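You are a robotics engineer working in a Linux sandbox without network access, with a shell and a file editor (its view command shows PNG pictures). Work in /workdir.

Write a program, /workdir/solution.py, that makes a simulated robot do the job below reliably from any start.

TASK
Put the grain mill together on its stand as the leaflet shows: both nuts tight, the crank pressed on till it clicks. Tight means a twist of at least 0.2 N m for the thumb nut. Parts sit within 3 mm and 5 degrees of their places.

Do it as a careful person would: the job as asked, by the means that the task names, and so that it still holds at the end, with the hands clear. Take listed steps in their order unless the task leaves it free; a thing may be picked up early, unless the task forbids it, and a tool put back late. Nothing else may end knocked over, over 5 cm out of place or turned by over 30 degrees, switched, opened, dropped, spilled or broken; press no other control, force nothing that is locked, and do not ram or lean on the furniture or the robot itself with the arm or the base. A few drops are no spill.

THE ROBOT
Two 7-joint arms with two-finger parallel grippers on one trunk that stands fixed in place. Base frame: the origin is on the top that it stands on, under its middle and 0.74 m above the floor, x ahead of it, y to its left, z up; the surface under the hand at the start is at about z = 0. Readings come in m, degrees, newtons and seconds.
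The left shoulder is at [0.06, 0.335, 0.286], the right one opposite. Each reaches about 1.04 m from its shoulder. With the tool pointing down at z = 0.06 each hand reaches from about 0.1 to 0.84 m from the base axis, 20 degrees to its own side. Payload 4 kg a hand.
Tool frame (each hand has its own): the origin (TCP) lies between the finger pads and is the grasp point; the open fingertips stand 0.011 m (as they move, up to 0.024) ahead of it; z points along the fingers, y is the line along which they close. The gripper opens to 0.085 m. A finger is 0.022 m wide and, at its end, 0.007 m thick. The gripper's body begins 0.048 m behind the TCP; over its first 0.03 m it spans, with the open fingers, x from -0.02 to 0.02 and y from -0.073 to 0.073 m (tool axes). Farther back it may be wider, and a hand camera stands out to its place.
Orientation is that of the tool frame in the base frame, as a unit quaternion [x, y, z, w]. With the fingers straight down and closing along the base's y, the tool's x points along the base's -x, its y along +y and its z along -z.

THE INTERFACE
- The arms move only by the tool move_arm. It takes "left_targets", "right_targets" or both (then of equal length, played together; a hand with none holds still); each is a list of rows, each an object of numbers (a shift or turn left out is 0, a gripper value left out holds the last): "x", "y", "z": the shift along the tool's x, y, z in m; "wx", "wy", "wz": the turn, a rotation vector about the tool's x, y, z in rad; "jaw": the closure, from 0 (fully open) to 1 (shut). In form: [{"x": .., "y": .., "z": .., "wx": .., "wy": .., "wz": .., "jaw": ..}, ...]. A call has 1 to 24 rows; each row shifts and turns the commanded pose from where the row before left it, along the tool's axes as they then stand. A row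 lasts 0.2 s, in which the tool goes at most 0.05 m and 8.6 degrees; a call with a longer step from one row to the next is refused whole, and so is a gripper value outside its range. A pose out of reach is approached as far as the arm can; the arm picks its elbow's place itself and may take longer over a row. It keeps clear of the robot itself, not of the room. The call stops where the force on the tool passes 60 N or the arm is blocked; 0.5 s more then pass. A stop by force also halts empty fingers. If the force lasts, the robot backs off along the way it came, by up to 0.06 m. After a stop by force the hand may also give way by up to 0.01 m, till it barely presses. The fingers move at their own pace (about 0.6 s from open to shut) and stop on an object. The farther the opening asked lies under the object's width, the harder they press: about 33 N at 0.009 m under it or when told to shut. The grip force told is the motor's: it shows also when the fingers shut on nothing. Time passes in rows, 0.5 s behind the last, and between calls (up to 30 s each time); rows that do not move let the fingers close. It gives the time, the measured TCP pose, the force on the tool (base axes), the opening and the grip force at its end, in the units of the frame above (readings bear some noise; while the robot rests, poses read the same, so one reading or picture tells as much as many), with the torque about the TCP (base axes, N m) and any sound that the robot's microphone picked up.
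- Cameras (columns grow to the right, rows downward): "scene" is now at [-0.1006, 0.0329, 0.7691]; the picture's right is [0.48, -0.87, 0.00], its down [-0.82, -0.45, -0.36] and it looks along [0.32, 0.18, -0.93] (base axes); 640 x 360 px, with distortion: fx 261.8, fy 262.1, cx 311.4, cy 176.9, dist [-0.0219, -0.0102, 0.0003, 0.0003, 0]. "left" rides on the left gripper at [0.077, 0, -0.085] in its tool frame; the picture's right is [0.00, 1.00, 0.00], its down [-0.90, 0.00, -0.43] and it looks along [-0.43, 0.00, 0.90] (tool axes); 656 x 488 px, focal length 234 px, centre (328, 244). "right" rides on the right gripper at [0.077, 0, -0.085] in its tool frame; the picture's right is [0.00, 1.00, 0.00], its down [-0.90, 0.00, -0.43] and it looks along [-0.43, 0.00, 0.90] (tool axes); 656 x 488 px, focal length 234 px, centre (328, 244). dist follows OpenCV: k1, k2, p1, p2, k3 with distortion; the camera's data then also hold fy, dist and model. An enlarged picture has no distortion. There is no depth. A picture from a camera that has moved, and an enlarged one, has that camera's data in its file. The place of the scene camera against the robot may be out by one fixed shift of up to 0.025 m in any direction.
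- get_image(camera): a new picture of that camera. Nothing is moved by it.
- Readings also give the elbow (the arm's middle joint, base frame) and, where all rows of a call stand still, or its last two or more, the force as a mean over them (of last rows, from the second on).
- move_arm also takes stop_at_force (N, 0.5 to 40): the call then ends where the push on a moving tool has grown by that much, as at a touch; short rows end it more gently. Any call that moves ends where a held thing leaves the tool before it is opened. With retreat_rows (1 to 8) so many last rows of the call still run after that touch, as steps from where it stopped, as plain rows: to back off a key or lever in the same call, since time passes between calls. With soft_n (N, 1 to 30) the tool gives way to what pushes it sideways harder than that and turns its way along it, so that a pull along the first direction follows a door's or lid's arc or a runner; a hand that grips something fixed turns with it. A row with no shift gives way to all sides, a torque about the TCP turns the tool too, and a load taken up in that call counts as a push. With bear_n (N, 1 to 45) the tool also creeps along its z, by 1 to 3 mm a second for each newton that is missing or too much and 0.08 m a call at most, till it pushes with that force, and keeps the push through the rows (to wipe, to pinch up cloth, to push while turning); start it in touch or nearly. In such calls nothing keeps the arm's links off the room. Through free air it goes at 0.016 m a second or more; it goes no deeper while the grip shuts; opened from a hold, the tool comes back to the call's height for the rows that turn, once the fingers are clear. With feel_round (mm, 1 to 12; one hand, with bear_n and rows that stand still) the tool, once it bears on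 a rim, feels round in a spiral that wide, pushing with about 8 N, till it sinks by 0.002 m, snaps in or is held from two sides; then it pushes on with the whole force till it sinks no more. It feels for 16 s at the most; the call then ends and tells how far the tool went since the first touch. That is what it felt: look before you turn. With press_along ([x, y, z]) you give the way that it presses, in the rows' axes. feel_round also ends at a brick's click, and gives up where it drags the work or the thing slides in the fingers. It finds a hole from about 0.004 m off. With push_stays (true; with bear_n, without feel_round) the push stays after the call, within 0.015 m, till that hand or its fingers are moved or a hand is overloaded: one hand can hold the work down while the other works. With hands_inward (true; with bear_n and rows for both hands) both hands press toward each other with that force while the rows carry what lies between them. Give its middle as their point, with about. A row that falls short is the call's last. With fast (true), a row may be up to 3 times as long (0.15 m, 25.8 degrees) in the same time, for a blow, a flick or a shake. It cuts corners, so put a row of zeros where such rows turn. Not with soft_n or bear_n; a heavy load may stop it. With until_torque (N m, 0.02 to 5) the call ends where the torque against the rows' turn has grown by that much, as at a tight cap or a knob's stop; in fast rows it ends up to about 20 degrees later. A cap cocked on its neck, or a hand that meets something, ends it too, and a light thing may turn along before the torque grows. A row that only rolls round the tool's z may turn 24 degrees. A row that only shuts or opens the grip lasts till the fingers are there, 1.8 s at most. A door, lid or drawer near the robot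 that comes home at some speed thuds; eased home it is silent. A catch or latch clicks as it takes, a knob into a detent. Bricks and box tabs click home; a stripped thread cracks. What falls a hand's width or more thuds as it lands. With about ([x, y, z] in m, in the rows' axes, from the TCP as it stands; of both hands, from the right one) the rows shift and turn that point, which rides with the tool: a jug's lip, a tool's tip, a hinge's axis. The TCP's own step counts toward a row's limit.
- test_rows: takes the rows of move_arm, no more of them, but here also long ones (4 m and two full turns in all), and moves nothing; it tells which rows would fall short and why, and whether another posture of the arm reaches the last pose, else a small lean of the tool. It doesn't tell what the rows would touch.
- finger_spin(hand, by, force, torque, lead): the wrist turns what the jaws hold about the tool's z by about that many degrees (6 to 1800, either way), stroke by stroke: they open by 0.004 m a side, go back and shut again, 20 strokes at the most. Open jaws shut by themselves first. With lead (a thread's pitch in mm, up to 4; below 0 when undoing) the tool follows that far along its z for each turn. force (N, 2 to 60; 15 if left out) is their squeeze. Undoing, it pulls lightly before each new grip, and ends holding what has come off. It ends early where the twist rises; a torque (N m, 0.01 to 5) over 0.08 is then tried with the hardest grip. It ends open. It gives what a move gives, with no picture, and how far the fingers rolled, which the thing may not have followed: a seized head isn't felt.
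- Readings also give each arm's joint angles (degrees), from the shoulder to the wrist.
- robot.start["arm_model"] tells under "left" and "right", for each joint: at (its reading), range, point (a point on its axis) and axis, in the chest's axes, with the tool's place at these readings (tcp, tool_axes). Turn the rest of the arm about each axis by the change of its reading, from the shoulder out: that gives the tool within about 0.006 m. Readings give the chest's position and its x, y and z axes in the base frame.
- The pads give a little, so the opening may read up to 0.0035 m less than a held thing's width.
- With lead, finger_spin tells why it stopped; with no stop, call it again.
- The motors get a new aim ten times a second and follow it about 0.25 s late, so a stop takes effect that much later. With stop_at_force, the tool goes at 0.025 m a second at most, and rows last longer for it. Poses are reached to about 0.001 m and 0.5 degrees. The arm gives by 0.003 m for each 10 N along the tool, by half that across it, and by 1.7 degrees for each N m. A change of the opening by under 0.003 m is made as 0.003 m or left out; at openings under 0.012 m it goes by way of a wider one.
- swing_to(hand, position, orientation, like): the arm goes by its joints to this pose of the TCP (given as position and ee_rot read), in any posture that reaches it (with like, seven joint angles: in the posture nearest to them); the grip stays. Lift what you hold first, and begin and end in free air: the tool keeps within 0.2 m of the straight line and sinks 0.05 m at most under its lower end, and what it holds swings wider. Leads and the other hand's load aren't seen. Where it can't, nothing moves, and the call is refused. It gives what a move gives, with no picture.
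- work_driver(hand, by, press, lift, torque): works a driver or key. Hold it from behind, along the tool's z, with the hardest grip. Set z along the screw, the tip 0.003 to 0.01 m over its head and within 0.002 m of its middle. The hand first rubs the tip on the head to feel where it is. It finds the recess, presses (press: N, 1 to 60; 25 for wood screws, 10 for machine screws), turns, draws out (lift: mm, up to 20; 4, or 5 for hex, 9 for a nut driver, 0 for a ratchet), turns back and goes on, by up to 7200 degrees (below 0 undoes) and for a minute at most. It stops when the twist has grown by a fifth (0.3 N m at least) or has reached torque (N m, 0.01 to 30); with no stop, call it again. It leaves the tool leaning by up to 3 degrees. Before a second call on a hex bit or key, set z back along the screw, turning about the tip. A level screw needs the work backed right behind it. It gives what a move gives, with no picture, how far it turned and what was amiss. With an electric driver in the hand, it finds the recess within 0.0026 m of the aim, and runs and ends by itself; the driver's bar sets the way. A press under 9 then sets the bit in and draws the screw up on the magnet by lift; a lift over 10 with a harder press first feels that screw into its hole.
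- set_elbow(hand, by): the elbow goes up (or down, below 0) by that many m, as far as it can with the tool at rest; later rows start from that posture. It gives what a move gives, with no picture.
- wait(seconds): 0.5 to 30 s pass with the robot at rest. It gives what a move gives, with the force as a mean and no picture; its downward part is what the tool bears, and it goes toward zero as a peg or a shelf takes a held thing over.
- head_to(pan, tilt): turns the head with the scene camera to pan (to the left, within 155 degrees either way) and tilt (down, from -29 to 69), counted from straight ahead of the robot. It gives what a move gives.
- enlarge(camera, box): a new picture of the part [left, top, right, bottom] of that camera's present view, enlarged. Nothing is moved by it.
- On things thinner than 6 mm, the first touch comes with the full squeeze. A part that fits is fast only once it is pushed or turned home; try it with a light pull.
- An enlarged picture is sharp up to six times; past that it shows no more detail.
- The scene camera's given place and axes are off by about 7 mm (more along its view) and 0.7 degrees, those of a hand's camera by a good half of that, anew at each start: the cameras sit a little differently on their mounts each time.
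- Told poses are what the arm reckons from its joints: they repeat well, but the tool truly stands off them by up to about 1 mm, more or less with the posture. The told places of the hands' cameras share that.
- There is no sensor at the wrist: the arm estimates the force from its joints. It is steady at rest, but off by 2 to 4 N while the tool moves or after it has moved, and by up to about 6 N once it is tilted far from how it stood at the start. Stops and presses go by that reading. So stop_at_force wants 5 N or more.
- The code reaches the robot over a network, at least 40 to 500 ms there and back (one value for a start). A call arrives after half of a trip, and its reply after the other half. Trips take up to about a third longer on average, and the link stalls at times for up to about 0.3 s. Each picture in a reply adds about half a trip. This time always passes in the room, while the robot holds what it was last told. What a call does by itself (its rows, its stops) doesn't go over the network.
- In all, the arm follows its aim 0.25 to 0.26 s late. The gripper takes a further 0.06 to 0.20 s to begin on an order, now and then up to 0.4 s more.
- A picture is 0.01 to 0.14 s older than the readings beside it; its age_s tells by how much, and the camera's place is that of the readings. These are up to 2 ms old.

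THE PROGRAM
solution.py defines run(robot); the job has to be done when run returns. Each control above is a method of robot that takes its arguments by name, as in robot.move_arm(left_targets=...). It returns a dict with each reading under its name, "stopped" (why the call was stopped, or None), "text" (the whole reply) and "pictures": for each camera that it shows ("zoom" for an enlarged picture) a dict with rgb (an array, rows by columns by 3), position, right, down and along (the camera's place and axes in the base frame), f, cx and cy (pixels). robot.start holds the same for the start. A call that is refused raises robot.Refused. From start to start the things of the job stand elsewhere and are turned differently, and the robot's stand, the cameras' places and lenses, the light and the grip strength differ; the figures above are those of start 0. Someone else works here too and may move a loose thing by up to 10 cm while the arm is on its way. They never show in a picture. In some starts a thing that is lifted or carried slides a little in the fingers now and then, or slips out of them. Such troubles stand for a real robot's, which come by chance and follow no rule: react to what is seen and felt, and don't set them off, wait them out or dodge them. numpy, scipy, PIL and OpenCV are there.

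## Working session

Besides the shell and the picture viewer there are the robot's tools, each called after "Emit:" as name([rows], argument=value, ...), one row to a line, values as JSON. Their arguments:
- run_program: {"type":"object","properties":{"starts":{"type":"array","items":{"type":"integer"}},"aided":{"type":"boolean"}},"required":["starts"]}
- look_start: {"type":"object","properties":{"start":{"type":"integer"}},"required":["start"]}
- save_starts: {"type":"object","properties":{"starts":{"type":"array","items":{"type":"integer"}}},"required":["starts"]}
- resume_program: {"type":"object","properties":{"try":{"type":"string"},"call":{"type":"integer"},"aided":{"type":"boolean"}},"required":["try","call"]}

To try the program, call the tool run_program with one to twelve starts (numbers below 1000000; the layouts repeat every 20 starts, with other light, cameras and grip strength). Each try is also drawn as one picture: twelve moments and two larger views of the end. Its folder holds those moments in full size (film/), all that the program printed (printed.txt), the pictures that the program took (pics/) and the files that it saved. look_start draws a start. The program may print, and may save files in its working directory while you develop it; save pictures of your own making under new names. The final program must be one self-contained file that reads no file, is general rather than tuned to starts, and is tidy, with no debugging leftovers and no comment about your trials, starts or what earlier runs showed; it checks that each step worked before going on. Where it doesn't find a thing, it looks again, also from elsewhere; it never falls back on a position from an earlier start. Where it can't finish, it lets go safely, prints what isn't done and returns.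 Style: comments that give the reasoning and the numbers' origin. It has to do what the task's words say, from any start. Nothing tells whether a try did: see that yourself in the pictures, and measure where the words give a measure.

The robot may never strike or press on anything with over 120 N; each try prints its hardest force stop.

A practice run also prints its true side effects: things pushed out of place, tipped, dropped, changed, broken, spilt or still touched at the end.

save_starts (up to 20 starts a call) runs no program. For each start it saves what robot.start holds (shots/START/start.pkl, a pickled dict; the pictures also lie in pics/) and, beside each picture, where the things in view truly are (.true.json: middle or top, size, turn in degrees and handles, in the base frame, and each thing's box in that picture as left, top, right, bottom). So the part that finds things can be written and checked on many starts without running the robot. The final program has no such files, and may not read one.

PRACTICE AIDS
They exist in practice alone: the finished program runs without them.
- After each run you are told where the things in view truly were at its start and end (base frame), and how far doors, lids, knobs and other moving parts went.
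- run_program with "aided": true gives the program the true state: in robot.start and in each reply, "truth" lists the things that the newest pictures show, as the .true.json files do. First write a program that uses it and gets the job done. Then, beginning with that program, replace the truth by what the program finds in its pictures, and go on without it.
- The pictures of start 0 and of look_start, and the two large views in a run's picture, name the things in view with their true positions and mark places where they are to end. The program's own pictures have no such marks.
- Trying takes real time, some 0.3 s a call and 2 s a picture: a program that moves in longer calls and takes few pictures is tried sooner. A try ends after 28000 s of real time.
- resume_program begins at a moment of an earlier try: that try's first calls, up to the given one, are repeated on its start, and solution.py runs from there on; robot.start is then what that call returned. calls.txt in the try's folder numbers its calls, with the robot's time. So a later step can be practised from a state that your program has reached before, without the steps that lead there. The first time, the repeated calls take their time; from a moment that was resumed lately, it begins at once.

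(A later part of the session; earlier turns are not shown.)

View /tmp/a.png

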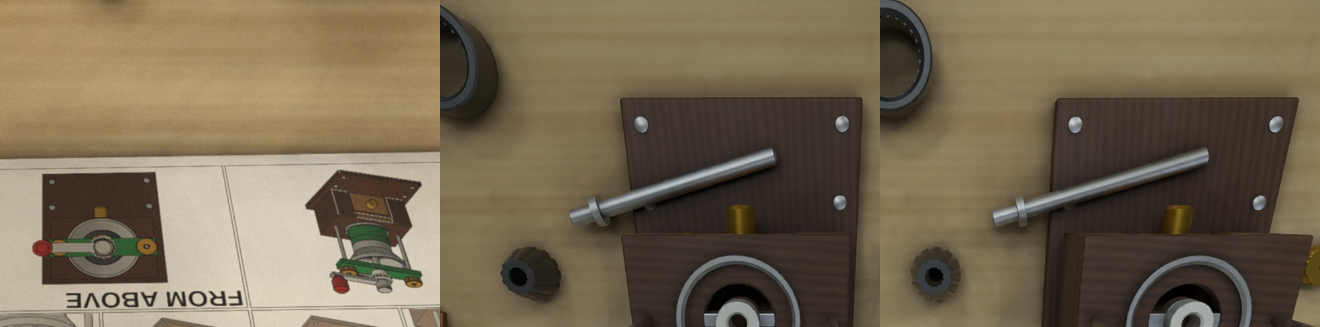

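```bash
cd /workdir; ls; wc -l src/*; cat dev/build.sh; cat src/70_job.py
```

```text
dev
pics
runs
shots
solution.py
src
start0
    75 src/10_geom.py
   141 src/20_solids.py
   235 src/30_view.py
    44 src/40_mill.py
   133 src/45_find.py
   246 src/50_arm.py
   148 src/55_hand.py
   164 src/60_parts.py
   245 src/65_plan.py
   669 src/70_job.py
  2100 total
#!/bin/bash
cd /workdir; cat src/*.py $([ "$1" = clean ] || echo dev/hook.py) $2 > solution.py; python3 -m py_compile solution.py && rm -rf __pycache__
# ----------------------------------------------------------------------------------------------
# The job
# ----------------------------------------------------------------------------------------------

# From this height the cameras cover the bench in two rows of pictures. The box is the half of the
# view that looks most nearly straight down.
SURVEY_HEIGHT, SURVEY_BOX = 0.36, (164, 20, 492, 264)
SURVEY_PLACES = [(0.48, 0.11), (0.26, 0.11), (0.26, 0.35), (0.48, 0.35), (0.48, 0.59), (0.26, 0.59)]
PLACES_BETWEEN = [(0.37, 0.0), (0.37, 0.23), (0.37, 0.47)]
TOUCH = 9.0         # N; the force reading is off by up to 4 N while the tool moves
# Heights over a seat. By touch they are good to about 0.5 mm, and the task allows 3 mm. A single picture
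# can be 4 mm out on a small part.
HOME, SEATED, LOOKS_SEATED = 0.8 * MM, 2.2 * MM, 4.5 * MM
TIGHT, ASKED = 0.2, 0.35    # N m: what the task wants of a nut, and what the wrist is asked for
PITCH = 1.0 * MM            # of the posts' M6 thread
THE_STAND = Rest(STAND, period=360)


class Job:
    def __init__(self, robot):
        self.robot = robot
        self.arms = [Arm(robot, "left"), Arm(robot, "right")]
        self.bench = Bench(self.arms)

    # ---- getting about

    def rise(self, arm, height):
        if arm.aim[2, 3] < height - MM:
            arm.move(shift(z=height - arm.aim[2, 3]) @ arm.aim)

    def park(self, arm):
        x, y = SURVEY_PLACES[-1]
        home = shift(x, y * arm.side, SURVEY_HEIGHT) @ DOWN
        if apart(arm.aim, home)[0] > 0.01:
            self.rise(arm, CEILING + 0.025)
            arm.swing(home)

    def fly(self, arm, T, posture=None):
        """Swing one arm to a high pose, with the other out of its way."""
        for other in self.arms:
            if other is not arm:
                self.park(other)
        self.rise(arm, CEILING + 0.025)
        return arm.swing(T, posture)

    def hover(self, arm, *place):
        """Bring an empty hand to a high place to look from, with the fingers out of the camera's way."""
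        # The camera looks ahead of the fingers. Near the robot the hand leans to see right up to its foot.
        there = self.fly(arm, shift(*place) @ DOWN @ turn("y", 8 if place[0] < 0.3 else 0))
        if there and arm.opening < FULL_OPENING - 3 * MM:
            arm.jaw(FULL_OPENING)
        return there

    def arm_for(self, place):
        return self.arms[0 if place[1] > 0 else 1]

    def go_over(self, arm, stations):
        """Swing to over the first station that the robot does reach."""
        for station in stations[:3]:
            if self.fly(arm, station.above, station.posture) and arm.reaches(station.T):
                return station
            self.check_grip(arm)
            self.bench.barred.append((arm, station.T))
        raise Mishap(f"the {arm.name} arm doesn't get there")

    # ---- finding things

    def sweep(self, arm, places):
        """Pictures of the bench from over each (x, y) place that the arm reaches."""
        return [arm.enlarged(SURVEY_BOX) for place in places if self.hover(arm, *place, SURVEY_HEIGHT)]

    def survey(self):
        """Find the stand, set the cameras by it, and find the parts and whatever else stands about."""
        bench, own, views = self.bench, {}, {}
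        for arm in self.arms:
            self.park(arm)
        for arm in self.arms:
            arm.jaw(FULL_OPENING)
            own[arm] = arm.look_at(fingertips(arm.opening), arm.T, 15 * MM)
            views[arm] = self.sweep(arm, [(x, y * arm.side) for x, y in SURVEY_PLACES[::-1]])
            # The near row shows mostly bare bench.
            arm.white = np.median(np.vstack([v.rgb[::4, ::4].reshape(-1, 3) for v in views[arm] if v.eye[0] < 0.3]), axis=0)
            for view in views[arm]:
                view.bench = arm.white
        for more in ([], PLACES_BETWEEN):
            for arm in self.arms:
                views[arm] += self.sweep(arm, [(x, y * arm.side) for x, y in more])
            overview = [v for arm in self.arms for v in views[arm]]
            found = THE_STAND.find(overview, np.array([0.35, 0.0]), count=3)
            if found and found[0][0] > 0.3:
                break
        else:
            raise Mishap("the stand isn't in sight")
        stand = found[0][1]
        close = {arm: self.circle(arm, stand) for arm in self.arms[::-1]}
        stand = max((THE_STAND.judge(v, stand, 15 * MM, spin=8) for arm in close for v in close[arm]), key=lambda r: r[1], default=[stand])[0]
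        bench.stand = calibrate({arm: [own[arm]] + views[arm] + close[arm] for arm in self.arms}, stand)
        # Big parts first: they are the surest, and their places are then ruled out for the small ones.
        for part in sorted(bench.parts + [bench.holder], key=lambda p: -p.shape.size.prod()):
            if part.shape is not SPINDLE:
                self.identify(part, overview, part.rests[1:] if part.shape is CRANK else part.rests[:1])
        bench.part("spindle").T = bench.in_holder()
        bench.relief = map_relief(overview, bench.things() + [(ROBOT, np.eye(4))])

    def circle(self, arm, stand):
        """Views of the stand with the hand turned three ways, from as near as the arm gets."""
        views, shoulder = [], arm.chain.points[0, :2]
        for yaw in (0, 120, 240):
            for share in (1, 0.9, 0.8, 0.7):
                place = shoulder + share * (apply(stand, (-0.02, 0, 0))[:2] - shoulder)
                if self.fly(arm, shift(*place, 0.29) @ turn("z", yaw) @ DOWN):
                    views.append(arm.look_at(STAND, stand, 12 * MM))
                    break
        return views

    def identify(self, part, views, rests):
        """Take the best likeness of a part in the views as its place."""
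        others, near = self.bench.things(part), self.bench.stand[:3, 3]
        taken = [(apply(T, shape.middle), shape.size[:2].min() / 2) for shape, T in others]
        found = [(part.odds(score, T[:3, 3], near), T, rest) for rest in rests for score, T in rest.find(views, near, others, taken) if score > 0.35]
        if found:
            _, part.T, part.rest = max(found, key=lambda f: f[0])

    def examine(self, part, place, turns):
        """Look at a place from three sides. Gives the part's likeliest pose there and how well that agrees."""
        arm, size, views = self.arm_for(place), np.linalg.norm(part.shape.size), []
        for dx, dy in ((-0.09, 0), (0.02, 0.08), (0.02, -0.08)):       # of the camera, which is behind the TCP
            if self.hover(arm, np.clip(place[0] + dx + arm.camera[0, 3], 0.24, 0.5), place[1] + dy, 0.3):
                views.append(arm.look(place[None] + UP * size / 4, size / 2 + 15 * MM, max(part.shape.rough, 0.25 * MM)))
        return work_out(views, part.shape, turns, place, self.bench.things(part, place)) if views else (None, 0.0)

    def leads(self, part):
        """Places at which a lost part may lie: what it can have dropped onto or into, then what shows
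        round where it was last, then what shows anywhere on the bench."""
        bench = self.bench
        near = bench.stand[:3, 3] if part.last is None else part.last
        for T in (None if part.seat is None else bench.seat(part), bench.in_holder() if part.shape is SPINDLE else None):
            if T is not None and part.last is not None and np.linalg.norm(footing(part.shape, T)[:2] - near[:2]) < 0.04:
                yield footing(part.shape, T)
        x, y, views = np.clip(near[0] + 0.06, 0.26, 0.48), near[1], []
        for places in ([(x, y - 0.07), (x, y + 0.07)], [(x, y * side) for side in (1, -1) for x, y in SURVEY_PLACES]):
            for place in places:
                views += self.sweep(self.arm_for(place), [place])
            yield from bench.hints(part, views, near)[:3]

    def search(self, part):
        """Find out where and how a lost part lies."""
        bench = self.bench
        if part.shape is SPINDLE and bench.holder.T is None:
            self.search(bench.holder)
            part.T, part.rest = bench.in_holder(), part.rests[0]
            return
        for place in self.leads(part):
            T, score = self.examine(part, place, part.turns())
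            if score > 0.25:
                part.settle(T)
                # The survey may have mapped it as something unknown.
                footprint = np.zeros(BENCH.shape, np.float32)
                stamp(footprint, BENCH, part.shape, part.T)
                bench.relief[grown(footprint, 4) > 0] = 0
                return
            part.not_at.append(place)
        raise Mishap(f"the {part} isn't in sight")

    def spot(self, arm, part, reach):
        """Look at a part that should lie within `reach` of where it was seen, and correct its pose."""
        bench = self.bench
        thing = bench.holder if part.shape is SPINDLE and part.is_at(bench.in_holder(), 6 * MM) else part
        view = arm.look_at(thing.shape, thing.T, reach)
        others = [t for t in bench.things(part, part.T[:3, 3]) if t[1] is not thing.T]
        T, score = thing.rest.judge(view, thing.T, reach, others, spin=2)
        if score < 0.18:
            thing.doubt()
            part.T = None
            raise Mishap(f"the {part} isn't where it was seen")
        thing.T = T
        if thing is not part:
            part.T = fit([view], SPINDLE, T @ IN_HOLDER, (0.5 * MM, 0.5 * MM, 0.2 * MM, 1.5, 1.5, 0), 4 * MM, [(HOLDER, T)], T @ IN_HOLDER)[0]

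    # ---- handling parts

    def take(self, part, plan):
        arm, hold = plan.arm, plan.hold
        station = self.go_over(arm, plan.picks)
        arm.jaw(hold.width + 2 * GAP)
        planned = part.T
        grip = inv(planned) @ station.T
        # Look from high up and again from close by: the part may be moved while the arm is on its way.
        over = apply(planned, part.shape.hull)[:, 2].max() + 15 * MM - apply(station.T, hand_points(hold.width))[:, 2].min()
        for reach, lift in ((15 * MM, over), (6 * MM, 0)):
            self.spot(arm, part, reach)
            if np.greater(apart(part.T, planned), (6 * MM, 5)).any():
                raise Mishap(f"the {part} has moved")
            if lift:
                stopped = arm.move(shift(z=station.above[2, 3] - station.T[2, 3]) @ part.T @ grip, shift(z=lift) @ part.T @ grip)
            else:
                stopped = arm.move_exactly(shift(z=over - 10 * MM) @ part.T @ grip) or arm.move(part.T @ grip, pace=4 * MM, stop_at_force=TOUCH)
            if stopped:
                self.bench.barred.append((arm, station.T))
                raise Mishap(f"the hand was stopped on its way to the {part}")
        arm.jaw(0)
        if not holds_at(arm.opening, hold.width):
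            closed_to = arm.opening
            arm.jaw(hold.width + 2 * GAP)
            part.lose(part.T)
            raise Mishap(f"the jaws closed to {closed_to / MM:.0f} mm on the {part}")
        arm.grasp = Grasp(part, plan)
        self.note_grasp(arm, part.T[2, 3])
        part.T = None
        self.go(arm, shift(z=20 * MM) @ arm.aim, pace=5 * MM)

    def note_grasp(self, arm, level):
        """Measure how a part sits in the hand while it still rests on a known level: one picture tells
        its place well only where its height is known."""
        grasp, shape = arm.grasp, arm.grasp.part.shape
        arm.rest()
        T = arm.T @ grasp.T
        T = shift(z=level - T[2, 3]) @ T
        view = arm.look_at(shape, T, 5 * MM)
        T = fit([view], shape, T, (MM, 0.3 * MM, 0, 0, 0, 1 if grasp.part.rest.period else 0), 2 * MM, frame=arm.T @ grasp.pads)[0]
        grasp.T = grasp.seen = inv(arm.T) @ T
        grasp.seen, grasp.agreement = self.in_hand(arm, view, MM)

    def in_hand(self, arm, view, reach, others=()):
        """The held part's pose in the tool frame by a view. The pads leave it free to slide and turn between them."""
        grasp = arm.grasp
        T, agreement = fit([view], grasp.part.shape, arm.T @ grasp.seen, (2 * MM, 0.3 * MM, 2 * MM, 0.5, 3, 0.5), reach, others, arm.T @ grasp.pads)
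        return inv(arm.T) @ T, agreement

    def gauge(self, arm):
        """Look whether the part has slid in the fingers, and allow for it. Tells whether it still shows
        about as well as when it was taken."""
        grasp, shape = arm.grasp, arm.grasp.part.shape
        arm.rest()
        self.check_grip(arm)
        view = arm.look_at(shape, arm.T @ grasp.seen, 6 * MM)
        seen, agreement = self.in_hand(arm, view, 4 * MM, self.mill())
        before, now = (view.project(apply(arm.T @ T, shape.hull)) for T in (grasp.seen, seen))
        if np.linalg.norm(now - before, axis=1).mean() / view.scale(arm.T[:3, 3]) > 0.6 * MM:
            grasp.T, grasp.seen = seen @ inv(grasp.seen) @ grasp.T, seen
        return agreement > max(0.5 * grasp.agreement, 0.28)

    def check_seating(self, arm):
        if not self.gauge(arm) or lean(arm.T @ arm.grasp.T) > 8:
            raise Mishap(f"the {arm.grasp.part} has shifted in the fingers")

    def check_grip(self, arm):
        grasp = arm.grasp
        if grasp and not holds_at(arm.opening, grasp.width):
            arm.rested = False
            arm.rest()      # jaws that have lost their hold take about half a second to shut
            if arm.opening > SHUT:
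                grasp.width = arm.opening
                raise Mishap(f"the {grasp.part} hangs askew in the fingers")
            grasp.part.lose(arm.T @ grasp.T)
            arm.grasp = None
            raise Mishap(f"the {grasp.part} slipped out")

    def go(self, arm, *goals, exactly=False, **how):
        """Move with a part in the hand. Tells why the move stopped, or None."""
        stopped = (arm.move_exactly if exactly else arm.move)(*goals, **how)
        self.check_grip(arm)
        return stopped

    def carry(self, arm, stations):
        """Carry the part to over the first station that the robot does reach."""
        for station in stations[:3]:
            for way in self.bench.ways(arm, station.T)[:3]:
                if arm.reaches(*way, station.T):
                    if self.go(arm, *way, pace=0.05):
                        self.bench.barred.append((arm, station.T))
                        raise Mishap(f"the {arm.grasp.part} was stopped on its way")
                    return station
        self.go(arm, shift(z=max(0, stations[0].above[2, 3] - arm.aim[2, 3])) @ arm.aim)
        return self.go_over(arm, stations)

    def let_go(self, arm):
        """Open the jaws a little, so that they touch nothing else, and draw the hand up."""
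        arm.grasp = None
< truncated lines 301-401 >
...s the part's poses at its gates, and its seat as seen from there."""
        grasp, part = arm.grasp, arm.grasp.part
        tool = self.lookout(arm, seat) @ inv(grasp.T)
        if arm.aim[2, 3] < tool[2, 3]:
            self.go(arm, shift(z=tool[2, 3] - arm.aim[2, 3]) @ arm.aim, tool, pace=10 * MM)
        elif self.go(arm, shift(z=arm.aim[2, 3] - tool[2, 3]) @ tool, tool, pace=5 * MM, stop_at_force=TOUCH):
            self.bench.barred.append((arm, station.T))
            raise Mishap(f"the {part} was stopped on its way down")
        self.check_seating(arm)
        seen = self.sight_stand(arm)
        seat, gates = seen @ inv(self.bench.stand) @ seat, []
        for gate, height in part.gates.items():
            off = {"spindle": self.sight_spindle, "posts": self.sight_posts}[gate](arm, seen) if gate != "fixed" else np.zeros(3)
            gates.append(shift(*off + (height - part.seat[2, 3]) * UP) @ seat)
        return gates, seat

    def lower(self, arm, gates, seat):
        """Thread the part through its gates and lower it till it touches."""
        grip = inv(arm.grasp.T)
        self.go(arm, shift(z=(arm.aim @ arm.grasp.T)[2, 3] - gates[0][2, 3]) @ gates[0] @ grip, shift(z=4 * MM) @ gates[0] @ grip,
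                exactly=True, pace=10 * MM)
        legs = []
        for gate, after in zip(gates, gates[1:] + [seat]):
            depth = gate[2, 3] - after[2, 3]
            legs.append((shift(z=-min(5 * MM, depth / 2)) @ gate, 2 * MM))
            if depth > 15 * MM:
                legs += [(shift(z=depth / 2) @ after, 5 * MM), (shift(z=4 * MM) @ after, 5 * MM)]
        poses, paces = zip(*legs, (shift(z=-3 * MM) @ seat, 2 * MM))
        self.go(arm, *[T @ grip for T in poses], pace=paces, stop_at_force=TOUCH)

    def thread(self, part, plan):
        """Carry a part over, and lower and press it onto its seat. Gives its pose there."""
        arm = plan.arm
        station = self.carry(arm, plan.places)
        # (force, whether to feel round). A bush sits tight in its bore; any other part that stops short
        # stands on a rim. A part that is down isn't pressed: that would only make the spindle lean.
        snug = part.shape is BUSH
        pushes = [(12, False), (25, False), (35, False), (20, True), (45, False)] if snug else [(12, False), (20, True), (30, False)]
        for attempt in range(3):
            gates, seat = self.line_up(arm, station, station.T @ inv(plan.grip))
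            self.lower(arm, gates, seat)

            def over(T):
                return (arm.T @ arm.grasp.T)[2, 3] - T[2, 3]

            for force, feel in pushes:
                # The loose spindle would only follow a hand that feels round on its top.
                on_spindle = "spindle" in part.gates and over(gates[0]) > -1.5 * MM
                if over(seat) - part.proud < SEATED or on_spindle and force > 12:
                    break
                self.press(arm, force, **dict(feel_round=2 + attempt) if feel else {})
            if over(seat) - part.proud < SEATED:
                return shift(z=part.proud) @ seat
        raise Mishap(f"the {part} stays {(over(seat) - part.proud) / MM:.0f} mm over its seat")

    def inspect(self, arm, part, T):
        """Whether a part that was let go on the stand shows at a pose. From where the hand is, the spindle
        may hide it, so a doubt is settled from three sides."""
        view = arm.look_at(part.shape, T, 8 * MM)
        seen, agreement = fit([view], part.shape, T, (0.5 * MM, 0.5 * MM, 3 * MM, 1, 1, 1 if part.rests[0].period else 0), 4 * MM, self.mill(part))
        if agreement < 0.2 or seen[2, 3] - T[2, 3] > LOOKS_SEATED:
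            seen, agreement = self.examine(part, footing(part.shape, T), [pose(T[:3, :3])])
        return agreement > 0.2 and np.linalg.norm(apply(seen, part.shape.middle) - apply(T, part.shape.middle)) < LOOKS_SEATED + MM

    def put_on(self, part, plan):
        T = self.thread(part, plan)
        self.let_go(plan.arm)
        if not self.inspect(plan.arm, part, T):
            part.lose(T)
            raise Mishap(f"the {part} doesn't show on its seat")
        return T

    def slide_in(self, part, plan):
        """Set the bin down before its slot, and carry it half in."""
        arm, grasp = plan.arm, plan.arm.grasp
        before, half_in = self.bench.stand @ BEFORE_SLOT, self.bench.stand @ HALF_IN
        self.carry(arm, plan.places)
        self.check_seating(arm)
        self.go(arm, before @ shift(z=10 * MM) @ inv(grasp.T), pace=10 * MM)
        self.go(arm, before @ shift(z=-3 * MM) @ inv(grasp.T), pace=2 * MM, stop_at_force=TOUCH)
        # Let it settle level on the plate, whatever it did in the fingers.
        self.press(arm, 6)
        arm.jaw(arm.opening + 2 * RELEASE_GAP)
        arm.jaw(0)
        self.check_grip(arm)
        grasp.T = inv(arm.T) @ pose(before[:3, :3], (arm.T @ grasp.T)[:3, 3])
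        self.note_grasp(arm, before[2, 3])
        grip = shift(z=2.5 * MM) @ inv(grasp.T)       # clear of the plate
        self.go(arm, before @ grip, exactly=True)
        if grasp.agreement < 0.15:
            raise Mishap("the bin didn't settle on the plate")
        if self.go(arm, half_in @ grip, pace=4 * MM, stop_at_force=TOUCH):
            self.go(arm, before @ grip)
            raise Mishap("the bin caught in its slot")
        self.go(arm, shift(z=-3 * MM) @ arm.aim, pace=2 * MM, stop_at_force=TOUCH)
        self.let_go(arm)
        return half_in

    # ---- making parts fast

    def approach(self, part, poses, opening, strokes=()):
        """Bring an empty hand over the handiest of the tool poses at a part. Gives the arm and that pose."""
        found = self.bench.stations(poses, hand_points(opening), self.bench.terrain(poses[0][:3, 3], part), CEILING + 0.025, strokes)
        ranked = sorted(((s.cost + np.abs(s.posture - arm.posture).max() / 70, arm, s) for arm in found for s in found[arm]), key=lambda r: r[0])
        if not ranked:
            raise Mishap(f"no hand has room at the {part}")
        arm = ranked[0][1]
        station = self.go_over(arm, [s for _, a, s in ranked if a is arm])
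        arm.jaw(opening)
        return arm, station.T

    def push_home(self, part):
        """Push the bin to the end of its slot, with the side of the shut fingers on its knob."""
        seat = self.bench.stand @ part.seat
        way, length = seat[:3, 0], 10 * MM - (inv(seat) @ part.T)[0, 3]
        start = seat @ shift(BIN.hull[:, 0].min() - PAD * MM - length, 0, 29 * MM)
        # The tips reach 9 mm past the knob's middle. Close to its own column an arm needs to lean the hand aside.
        poses = [start @ turn("x", aside) @ turn("z", yaw) @ DOWN @ shift(z=9 * MM - tip_ahead(0)) for aside in (0, -20, 20, -40, 40) for yaw in (0, 180)]
        arm, T = self.approach(part, poses, 0, [shift(*length * way)])
        home = shift(*length * way) @ T
        arm.move(shift(z=0.06) @ T)
        if arm.move(T, pace=5 * MM, stop_at_force=TOUCH):
            raise Mishap("the hand met something on its way to the bin's knob")
        arm.move(shift(*-8 * MM * way) @ home, pace=4 * MM, stop_at_force=TOUCH) or arm.move(shift(*3 * MM * way) @ home, pace=1.5 * MM, stop_at_force=TOUCH)
        for force in (10, 20, 30):
            self.press(arm, force, way)
            short = (home - arm.T)[:3, 3] @ way
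            if short < SEATED:
                break
        part.T = seat @ shift(x=-short)
        arm.move(shift(*-8 * MM * way) @ arm.T, shift(*0.05 * UP - 8 * MM * way) @ arm.T)
        if abs(short) > SEATED:
            raise Mishap(f"the bin stands {short / MM:.0f} mm short of its place")
        part.done = True

    def spin(self, nut, most):
        """Spin a thumb nut down its post by so many degrees, or till it is tight. Gives the torque that it ended on."""
        seat = self.bench.stand @ nut.seat
        # The tips keep 8 mm over the bridge: enough pad on the nut, and the links pass over the spindle.
        hold = Hold(25.6, 8)
        arm, T = self.approach(nut, [T @ hold.T for T in nut.rest.alike(seat)], hold.width + 2 * GAP)
        arm.move(shift(z=25 * MM) @ T)
        seen, agreement = fit([arm.look_at(NUT, nut.T, 5 * MM)], NUT, nut.T, (MM, MM, 0, 0, 0, 0), 2 * MM, self.mill(nut))
        place = T[:3, 3] + (seen - seat)[:3, 3] * (1, 1, 0) * (agreement > 0.3)
        turned, torque = 0.0, 0.0
        for _ in range(8):      # a call gives about 2.5 turns
            if arm.move(pose(arm.aim[:3, :3], place), pace=4 * MM, stop_at_force=TOUCH):
                raise Mishap(f"the hand met something on its way to the {nut}")
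            reply = arm.read(self.robot.finger_spin(hand=arm.name, by=float(np.clip(most - turned, 60, 1800)), force=15, torque=ASKED, lead=PITCH / MM))
            arm.aim, arm.rested, turned = arm.T, False, turned + reply["fingers rolled"]
            if reply["stopped"]:
                told = re.search(r"([\d.]+) N m", reply["stopped"])
                torque = float(told[1]) if told else ASKED * ("torque asked for" in reply["stopped"])
            if reply["stopped"] or turned > most - 120:
                break
        arm.move(shift(z=45 * MM) @ arm.aim)
        nut.T = shift(z=max(seat[2, 3] - nut.T[2, 3], -turned / 360 * PITCH)) @ nut.T
        if not self.inspect(arm, nut, seat):
            raise Mishap(f"the {nut} isn't down on the bridge")
        return torque

    def tighten(self, nut):
        """A nut that is tightened alone tips the bridge over the hopper's rim. So the first one stops a
        turn short of the bridge, and then both are tightened by turns: at least three times each, since
        the bridge settles under them."""
        other = next(p for p in self.bench.parts if p.shape is NUT and p is not nut)
        if not other.mounted:
            self.spin(nut, (nut.T[2, 3] - nut.seat[2, 3] - PITCH) / PITCH * 360)
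            return
        torques = []
        for one in [nut, other] * 5:
            torques.append(self.spin(one, 4000))
            if len(torques) >= 6 and min(torques[-2:]) > 1.2 * TIGHT:
                nut.done = other.done = True
                return
        raise Mishap("the nuts don't come tight")

    def tamp(self, part, top, opening, is_home):
        """Press on a part's top (mm over its underside) with the fingertips, harder each time, till
        is_home(its height over the seat). Gives the arm and that height."""
        home = self.bench.stand @ part.seat @ shift(z=top * MM + tip_ahead(opening))
        arm, T = self.approach(part, [home @ turn("z", yaw) @ DOWN for yaw in range(0, 360, 30)], opening)
        arm.move(shift(z=15 * MM) @ T)
        arm.move(shift(z=-3 * MM) @ T, pace=2 * MM, stop_at_force=TOUCH)
        for force in (15, 30, 38, 45):
            self.press(arm, force)
            high = arm.T[2, 3] - T[2, 3]
            if is_home(high):
                break
        arm.move(shift(z=45 * MM) @ T)
        return arm, high

    def press_in(self, bush):
        """A tight bush may have slid up between the pads; the fingertips tell its true height. They
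        open enough to pass the spindle."""
        _, high = self.tamp(bush, 18, 15 * MM, lambda high: high < HOME)
        if not -5 * MM < high < SEATED:     # with no bush there, the tips would go 10 mm lower
            bush.mounted = False
            bush.lose(bush.T)
            raise Mishap(f"the {bush} stands {high / MM:.0f} mm over its seat")
        bush.done = True

    def click_on(self, crank):
        """Press the crank's hub down with the shut fingers till it clicks."""
        def is_home(high):
            return high < SEATED and any(re.search("snap|click", arm.heard) for arm in self.arms)

        seat = self.bench.stand @ crank.seat
        arm, high = self.tamp(crank, 17.5, 0, is_home)
        arm.jaw(FULL_OPENING)
        if not (is_home(high) and self.inspect(arm, crank, seat)):
            raise Mishap("the crank hasn't clicked home")
        crank.T, crank.done = seat, True

    # ---- the steps

    def bring(self, part):
        """Move a part onto the stand, or one step nearer to that."""
        bench = self.bench
        for arm in self.arms:
            if arm.grasp:
                self.put_back(arm)
        for lost in [p for p in bench.parts if p.T is None and (p is part or p.last is not None)]:
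            self.search(lost)
        if part.gates and part.is_at(bench.seat(part), LOOKS_SEATED + part.proud):
            part.T, part.mounted = bench.seat(part), True
            return
        if part.shape is BIN and self.set_aside(bench.in_the_lane()):
            return
        plan, rest = bench.route(part)
        if not plan:
            neighbours = sorted((p for p in bench.loose() if p is not part), key=lambda p: apart(p.T, part.T)[0])
            if not self.set_aside(p for p in neighbours if apart(p.T, part.T)[0] < 0.15):
                bench.barred.clear()
                part.doubt()
                raise Mishap(f"no hand has room to take the {part}")
            return
        self.take(part, plan)
        if rest:
            self.set_down(plan.arm, plan.places, plan.grip, rest)
        else:
            for arm in self.arms:
                arm.heard = ""
            part.T = self.put_on(part, plan) if part.gates else self.slide_in(part, plan)
            part.mounted = True

    def mount(self, part):
        make_fast = {BIN: self.push_home, BUSH: self.press_in, NUT: self.tighten, CRANK: self.click_on}.get(part.shape)
        mishaps = []
        for _ in range(20):
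            try:
                if not part.mounted:
                    self.bring(part)
                elif make_fast:
                    return make_fast(part)
                else:
                    part.done = True
                    return
            except (Mishap, self.robot.Refused) as mishap:
                mishaps.append(str(mishap))
                if mishaps.count(str(mishap)) > 4:
                    raise
                print(f"Trying anew: {mishap}.")
        raise Mishap(f"the {part} doesn't go on")

    def finish(self):
        """Let go of whatever is still held, and take the hands away."""
        for arm in self.arms:
            try:
                if arm.grasp:
                    self.put_back(arm)
            except (Mishap, self.robot.Refused):
                if arm.grasp:
                    # With no free spot in reach, it is lowered onto whatever is under it.
                    arm.move(shift(z=-arm.aim[2, 3]) @ arm.aim, pace=4 * MM, stop_at_force=TOUCH)
                    self.let_go(arm)
            self.park(arm)


def run(robot):
    job = Job(robot)
    try:
        job.survey()
        for part in job.bench.parts:
            job.mount(part)
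    except (Mishap, robot.Refused) as mishap:
        print(f"Giving up: {mishap}.")
    job.finish()
    undone = [part.name for part in job.bench.parts if not part.done]
    print(f"Not done: {', '.join(undone)}." if undone else "The mill is together.")
```

```bash
cd /workdir; sed -n 295,405p src/70_job.py
```

```text
        if rest is part.rest:
            part.T = goal
        else:
            part.lose(goal)     # it may not have stayed as it was put

    def put_back(self, arm):
        """Free the hand of a part that didn't go on."""
        part, bench, grip = arm.grasp.part, self.bench, inv(arm.grasp.T)
        points = hand_points(arm.opening, arm.opening + 2 * RELEASE_GAP)
        choices = [rest.at(spot) for rest in part.rests[part.shape is SPINDLE:] for spot in bench.free_spots(part)]
        if part.shape is SPINDLE and bench.holder.T is not None:
            choices.insert(0, part.rests[0].alike(bench.in_holder()))
        for goals in choices:
            stations = bench.stations([ALOFT @ T @ grip for T in goals], points, bench.terrain(goals[0][:3, 3]),
                                      carrying_height(part.shape, goals[0], grip))[arm]
            if stations:
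                return self.set_down(arm, stations, grip, None)
        raise Mishap(f"there is no room to put the {part} down")

    def set_aside(self, parts):
        """Move the first of the parts that can be moved to a free spot. Tells whether there was one."""
        for part in parts:
            plan = self.bench.way_aside(part)
            if plan:
                self.take(part, plan)
                self.set_down(plan.arm, plan.places, plan.grip, part.rest)
                return True
        return False

    def press(self, arm, force, way=-UP, **how):
        arm.press(force, way, **how)
        self.check_grip(arm)

    # ---- putting parts on

    def mill(self, but=None):
        """(shape, pose) of the stand and of the parts on it."""
        return [(STAND, self.bench.stand)] + [(p.shape, p.T) for p in self.bench.parts if p.mounted and p is not but]

    def sight_stand(self, arm):
        """The stand's pose as this camera sees it from here. The arm's own small errors then drop out,
        since the part in the hand is measured from the same place."""
        stand, grasp = self.bench.stand, arm.grasp
        view = arm.look(apply(stand, STAND.solids[1].hull()), 8 * MM)
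        return fit([view], STAND, stand, (0.6 * MM, 0.6 * MM, 0, 0, 0, 0.1), 2.5 * MM,
                   self.mill()[1:] + [(grasp.part.shape, arm.T @ grasp.T)], stand @ shift(z=DECK * MM))[0]

    def sight_spindle(self, arm, stand):
        """How far the spindle's top lies from over its foot. It leans as far as the play in its bush allows."""
        spindle = self.bench.part("spindle")
        upright, top = stand @ spindle.seat, np.array([[0, 0, SPINDLE.size[2]]])
        view = arm.look(apply(upright, top), 16 * MM)
        others = self.mill(spindle)[1:] + [(arm.grasp.part.shape, arm.T @ arm.grasp.T)]
        leans = [(0, 0)] + [(r * np.cos(a), r * np.sin(a)) for r, n in ((1.5, 6), (3, 12)) for a in np.arange(n) * 2 * np.pi / n]
        T, agreement = max((fit([view], SPINDLE, upright @ turn("x", a) @ turn("y", b), (0.4 * MM, 0.4 * MM, 0, 1, 1, 0), 2 * MM, others, upright)
                            for a, b in leans), key=lambda f: f[1])
        return (apply(T, top) - apply(upright, top))[0] * (1, 1, 0) * (agreement > 0.4)

    def sight_posts(self, arm, stand):
        """How far the tops of the posts that the part goes on lie from where they should."""
        part = arm.grasp.part
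        posts = [p for p in POSTS if p.T[1, 3] * part.seat[1, 3] >= 0]
        view = arm.look(apply(stand, [p.T[:3, 3] + POST_TOP * MM * UP for p in posts]), 14 * MM)
        T, agreement = fit([view], Shape(*posts), stand, (MM, MM, 0, 0, 0, 0), 3 * MM, self.mill()[1:] + [(part.shape, arm.T @ arm.grasp.T)], stand)
        return (T[:3, 3] - stand[:3, 3]) * (agreement > 0.4)

    def lookout(self, arm, seat):
        """The nearest pose over its seat at which the held part doesn't hide the top that it goes on first."""
        grasp, part = arm.grasp, arm.grasp.part
        gate, height = next(iter(part.gates.items()))
        if gate == "fixed":
            return shift(z=height + 10 * MM - seat[2, 3]) @ seat
        top = seat[:3, 3] * (1, 1, 0) + height * UP + circle(10, 0, 0, 0).hull()
        top = np.vstack([top, top - 10 * MM * UP])
        facing = turn("z", attitude(seat @ inv(grasp.T))[0])
        hovers = [shift(*apply(facing, (back * MM, side * MM, (SPINDLE_TOP + 10) * MM - seat[2, 3]))) @ seat
                  for back, side in sorted(itertools.product((0, 18, 24, 30, 38), (0, -28, 28)), key=np.linalg.norm)]

        def shown(T):
            tool = T @ inv(grasp.T)
            return in_sight(top, (tool @ arm.camera)[:3, 3], [(part.shape, T), (fingers(arm.opening), tool)]).mean()

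        return max(hovers, key=shown)

    def line_up(self, arm, station, seat):
        """Hold the part over its seat and look. Gives the part's poses at its gates, and its seat as seen from there."""
        grasp, part = arm.grasp, arm.grasp.part
        tool = self.lookout(arm, seat) @ inv(grasp.T)
        if arm.aim[2, 3] < tool[2, 3]:
            self.go(arm, shift(z=tool[2, 3] - arm.aim[2, 3]) @ arm.aim, tool, pace=10 * MM)
        elif self.go(arm, shift(z=arm.aim[2, 3] - tool[2, 3]) @ tool, tool, pace=5 * MM, stop_at_force=TOUCH):
            self.bench.barred.append((arm, station.T))
            raise Mishap(f"the {part} was stopped on its way down")
        self.check_seating(arm)
        seen = self.sight_stand(arm)
        seat, gates = seen @ inv(self.bench.stand) @ seat, []
        for gate, height in part.gates.items():
            off = {"spindle": self.sight_spindle, "posts": self.sight_posts}[gate](arm, seen) if gate != "fixed" else np.zeros(3)
            gates.append(shift(*off + (height - part.seat[2, 3]) * UP) @ seat)
        return gates, seat

    def lower(self, arm, gates, seat):
        """Thread the part through its gates and lower it till it touches."""
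        grip = inv(arm.grasp.T)
        self.go(arm, shift(z=(arm.aim @ arm.grasp.T)[2, 3] - gates[0][2, 3]) @ gates[0] @ grip, shift(z=4 * MM) @ gates[0] @ grip,
                exactly=True, pace=10 * MM)
        legs = []
        for gate, after in zip(gates, gates[1:] + [seat]):
            depth = gate[2, 3] - after[2, 3]
            legs.append((shift(z=-min(5 * MM, depth / 2)) @ gate, 2 * MM))
            if depth > 15 * MM:
```

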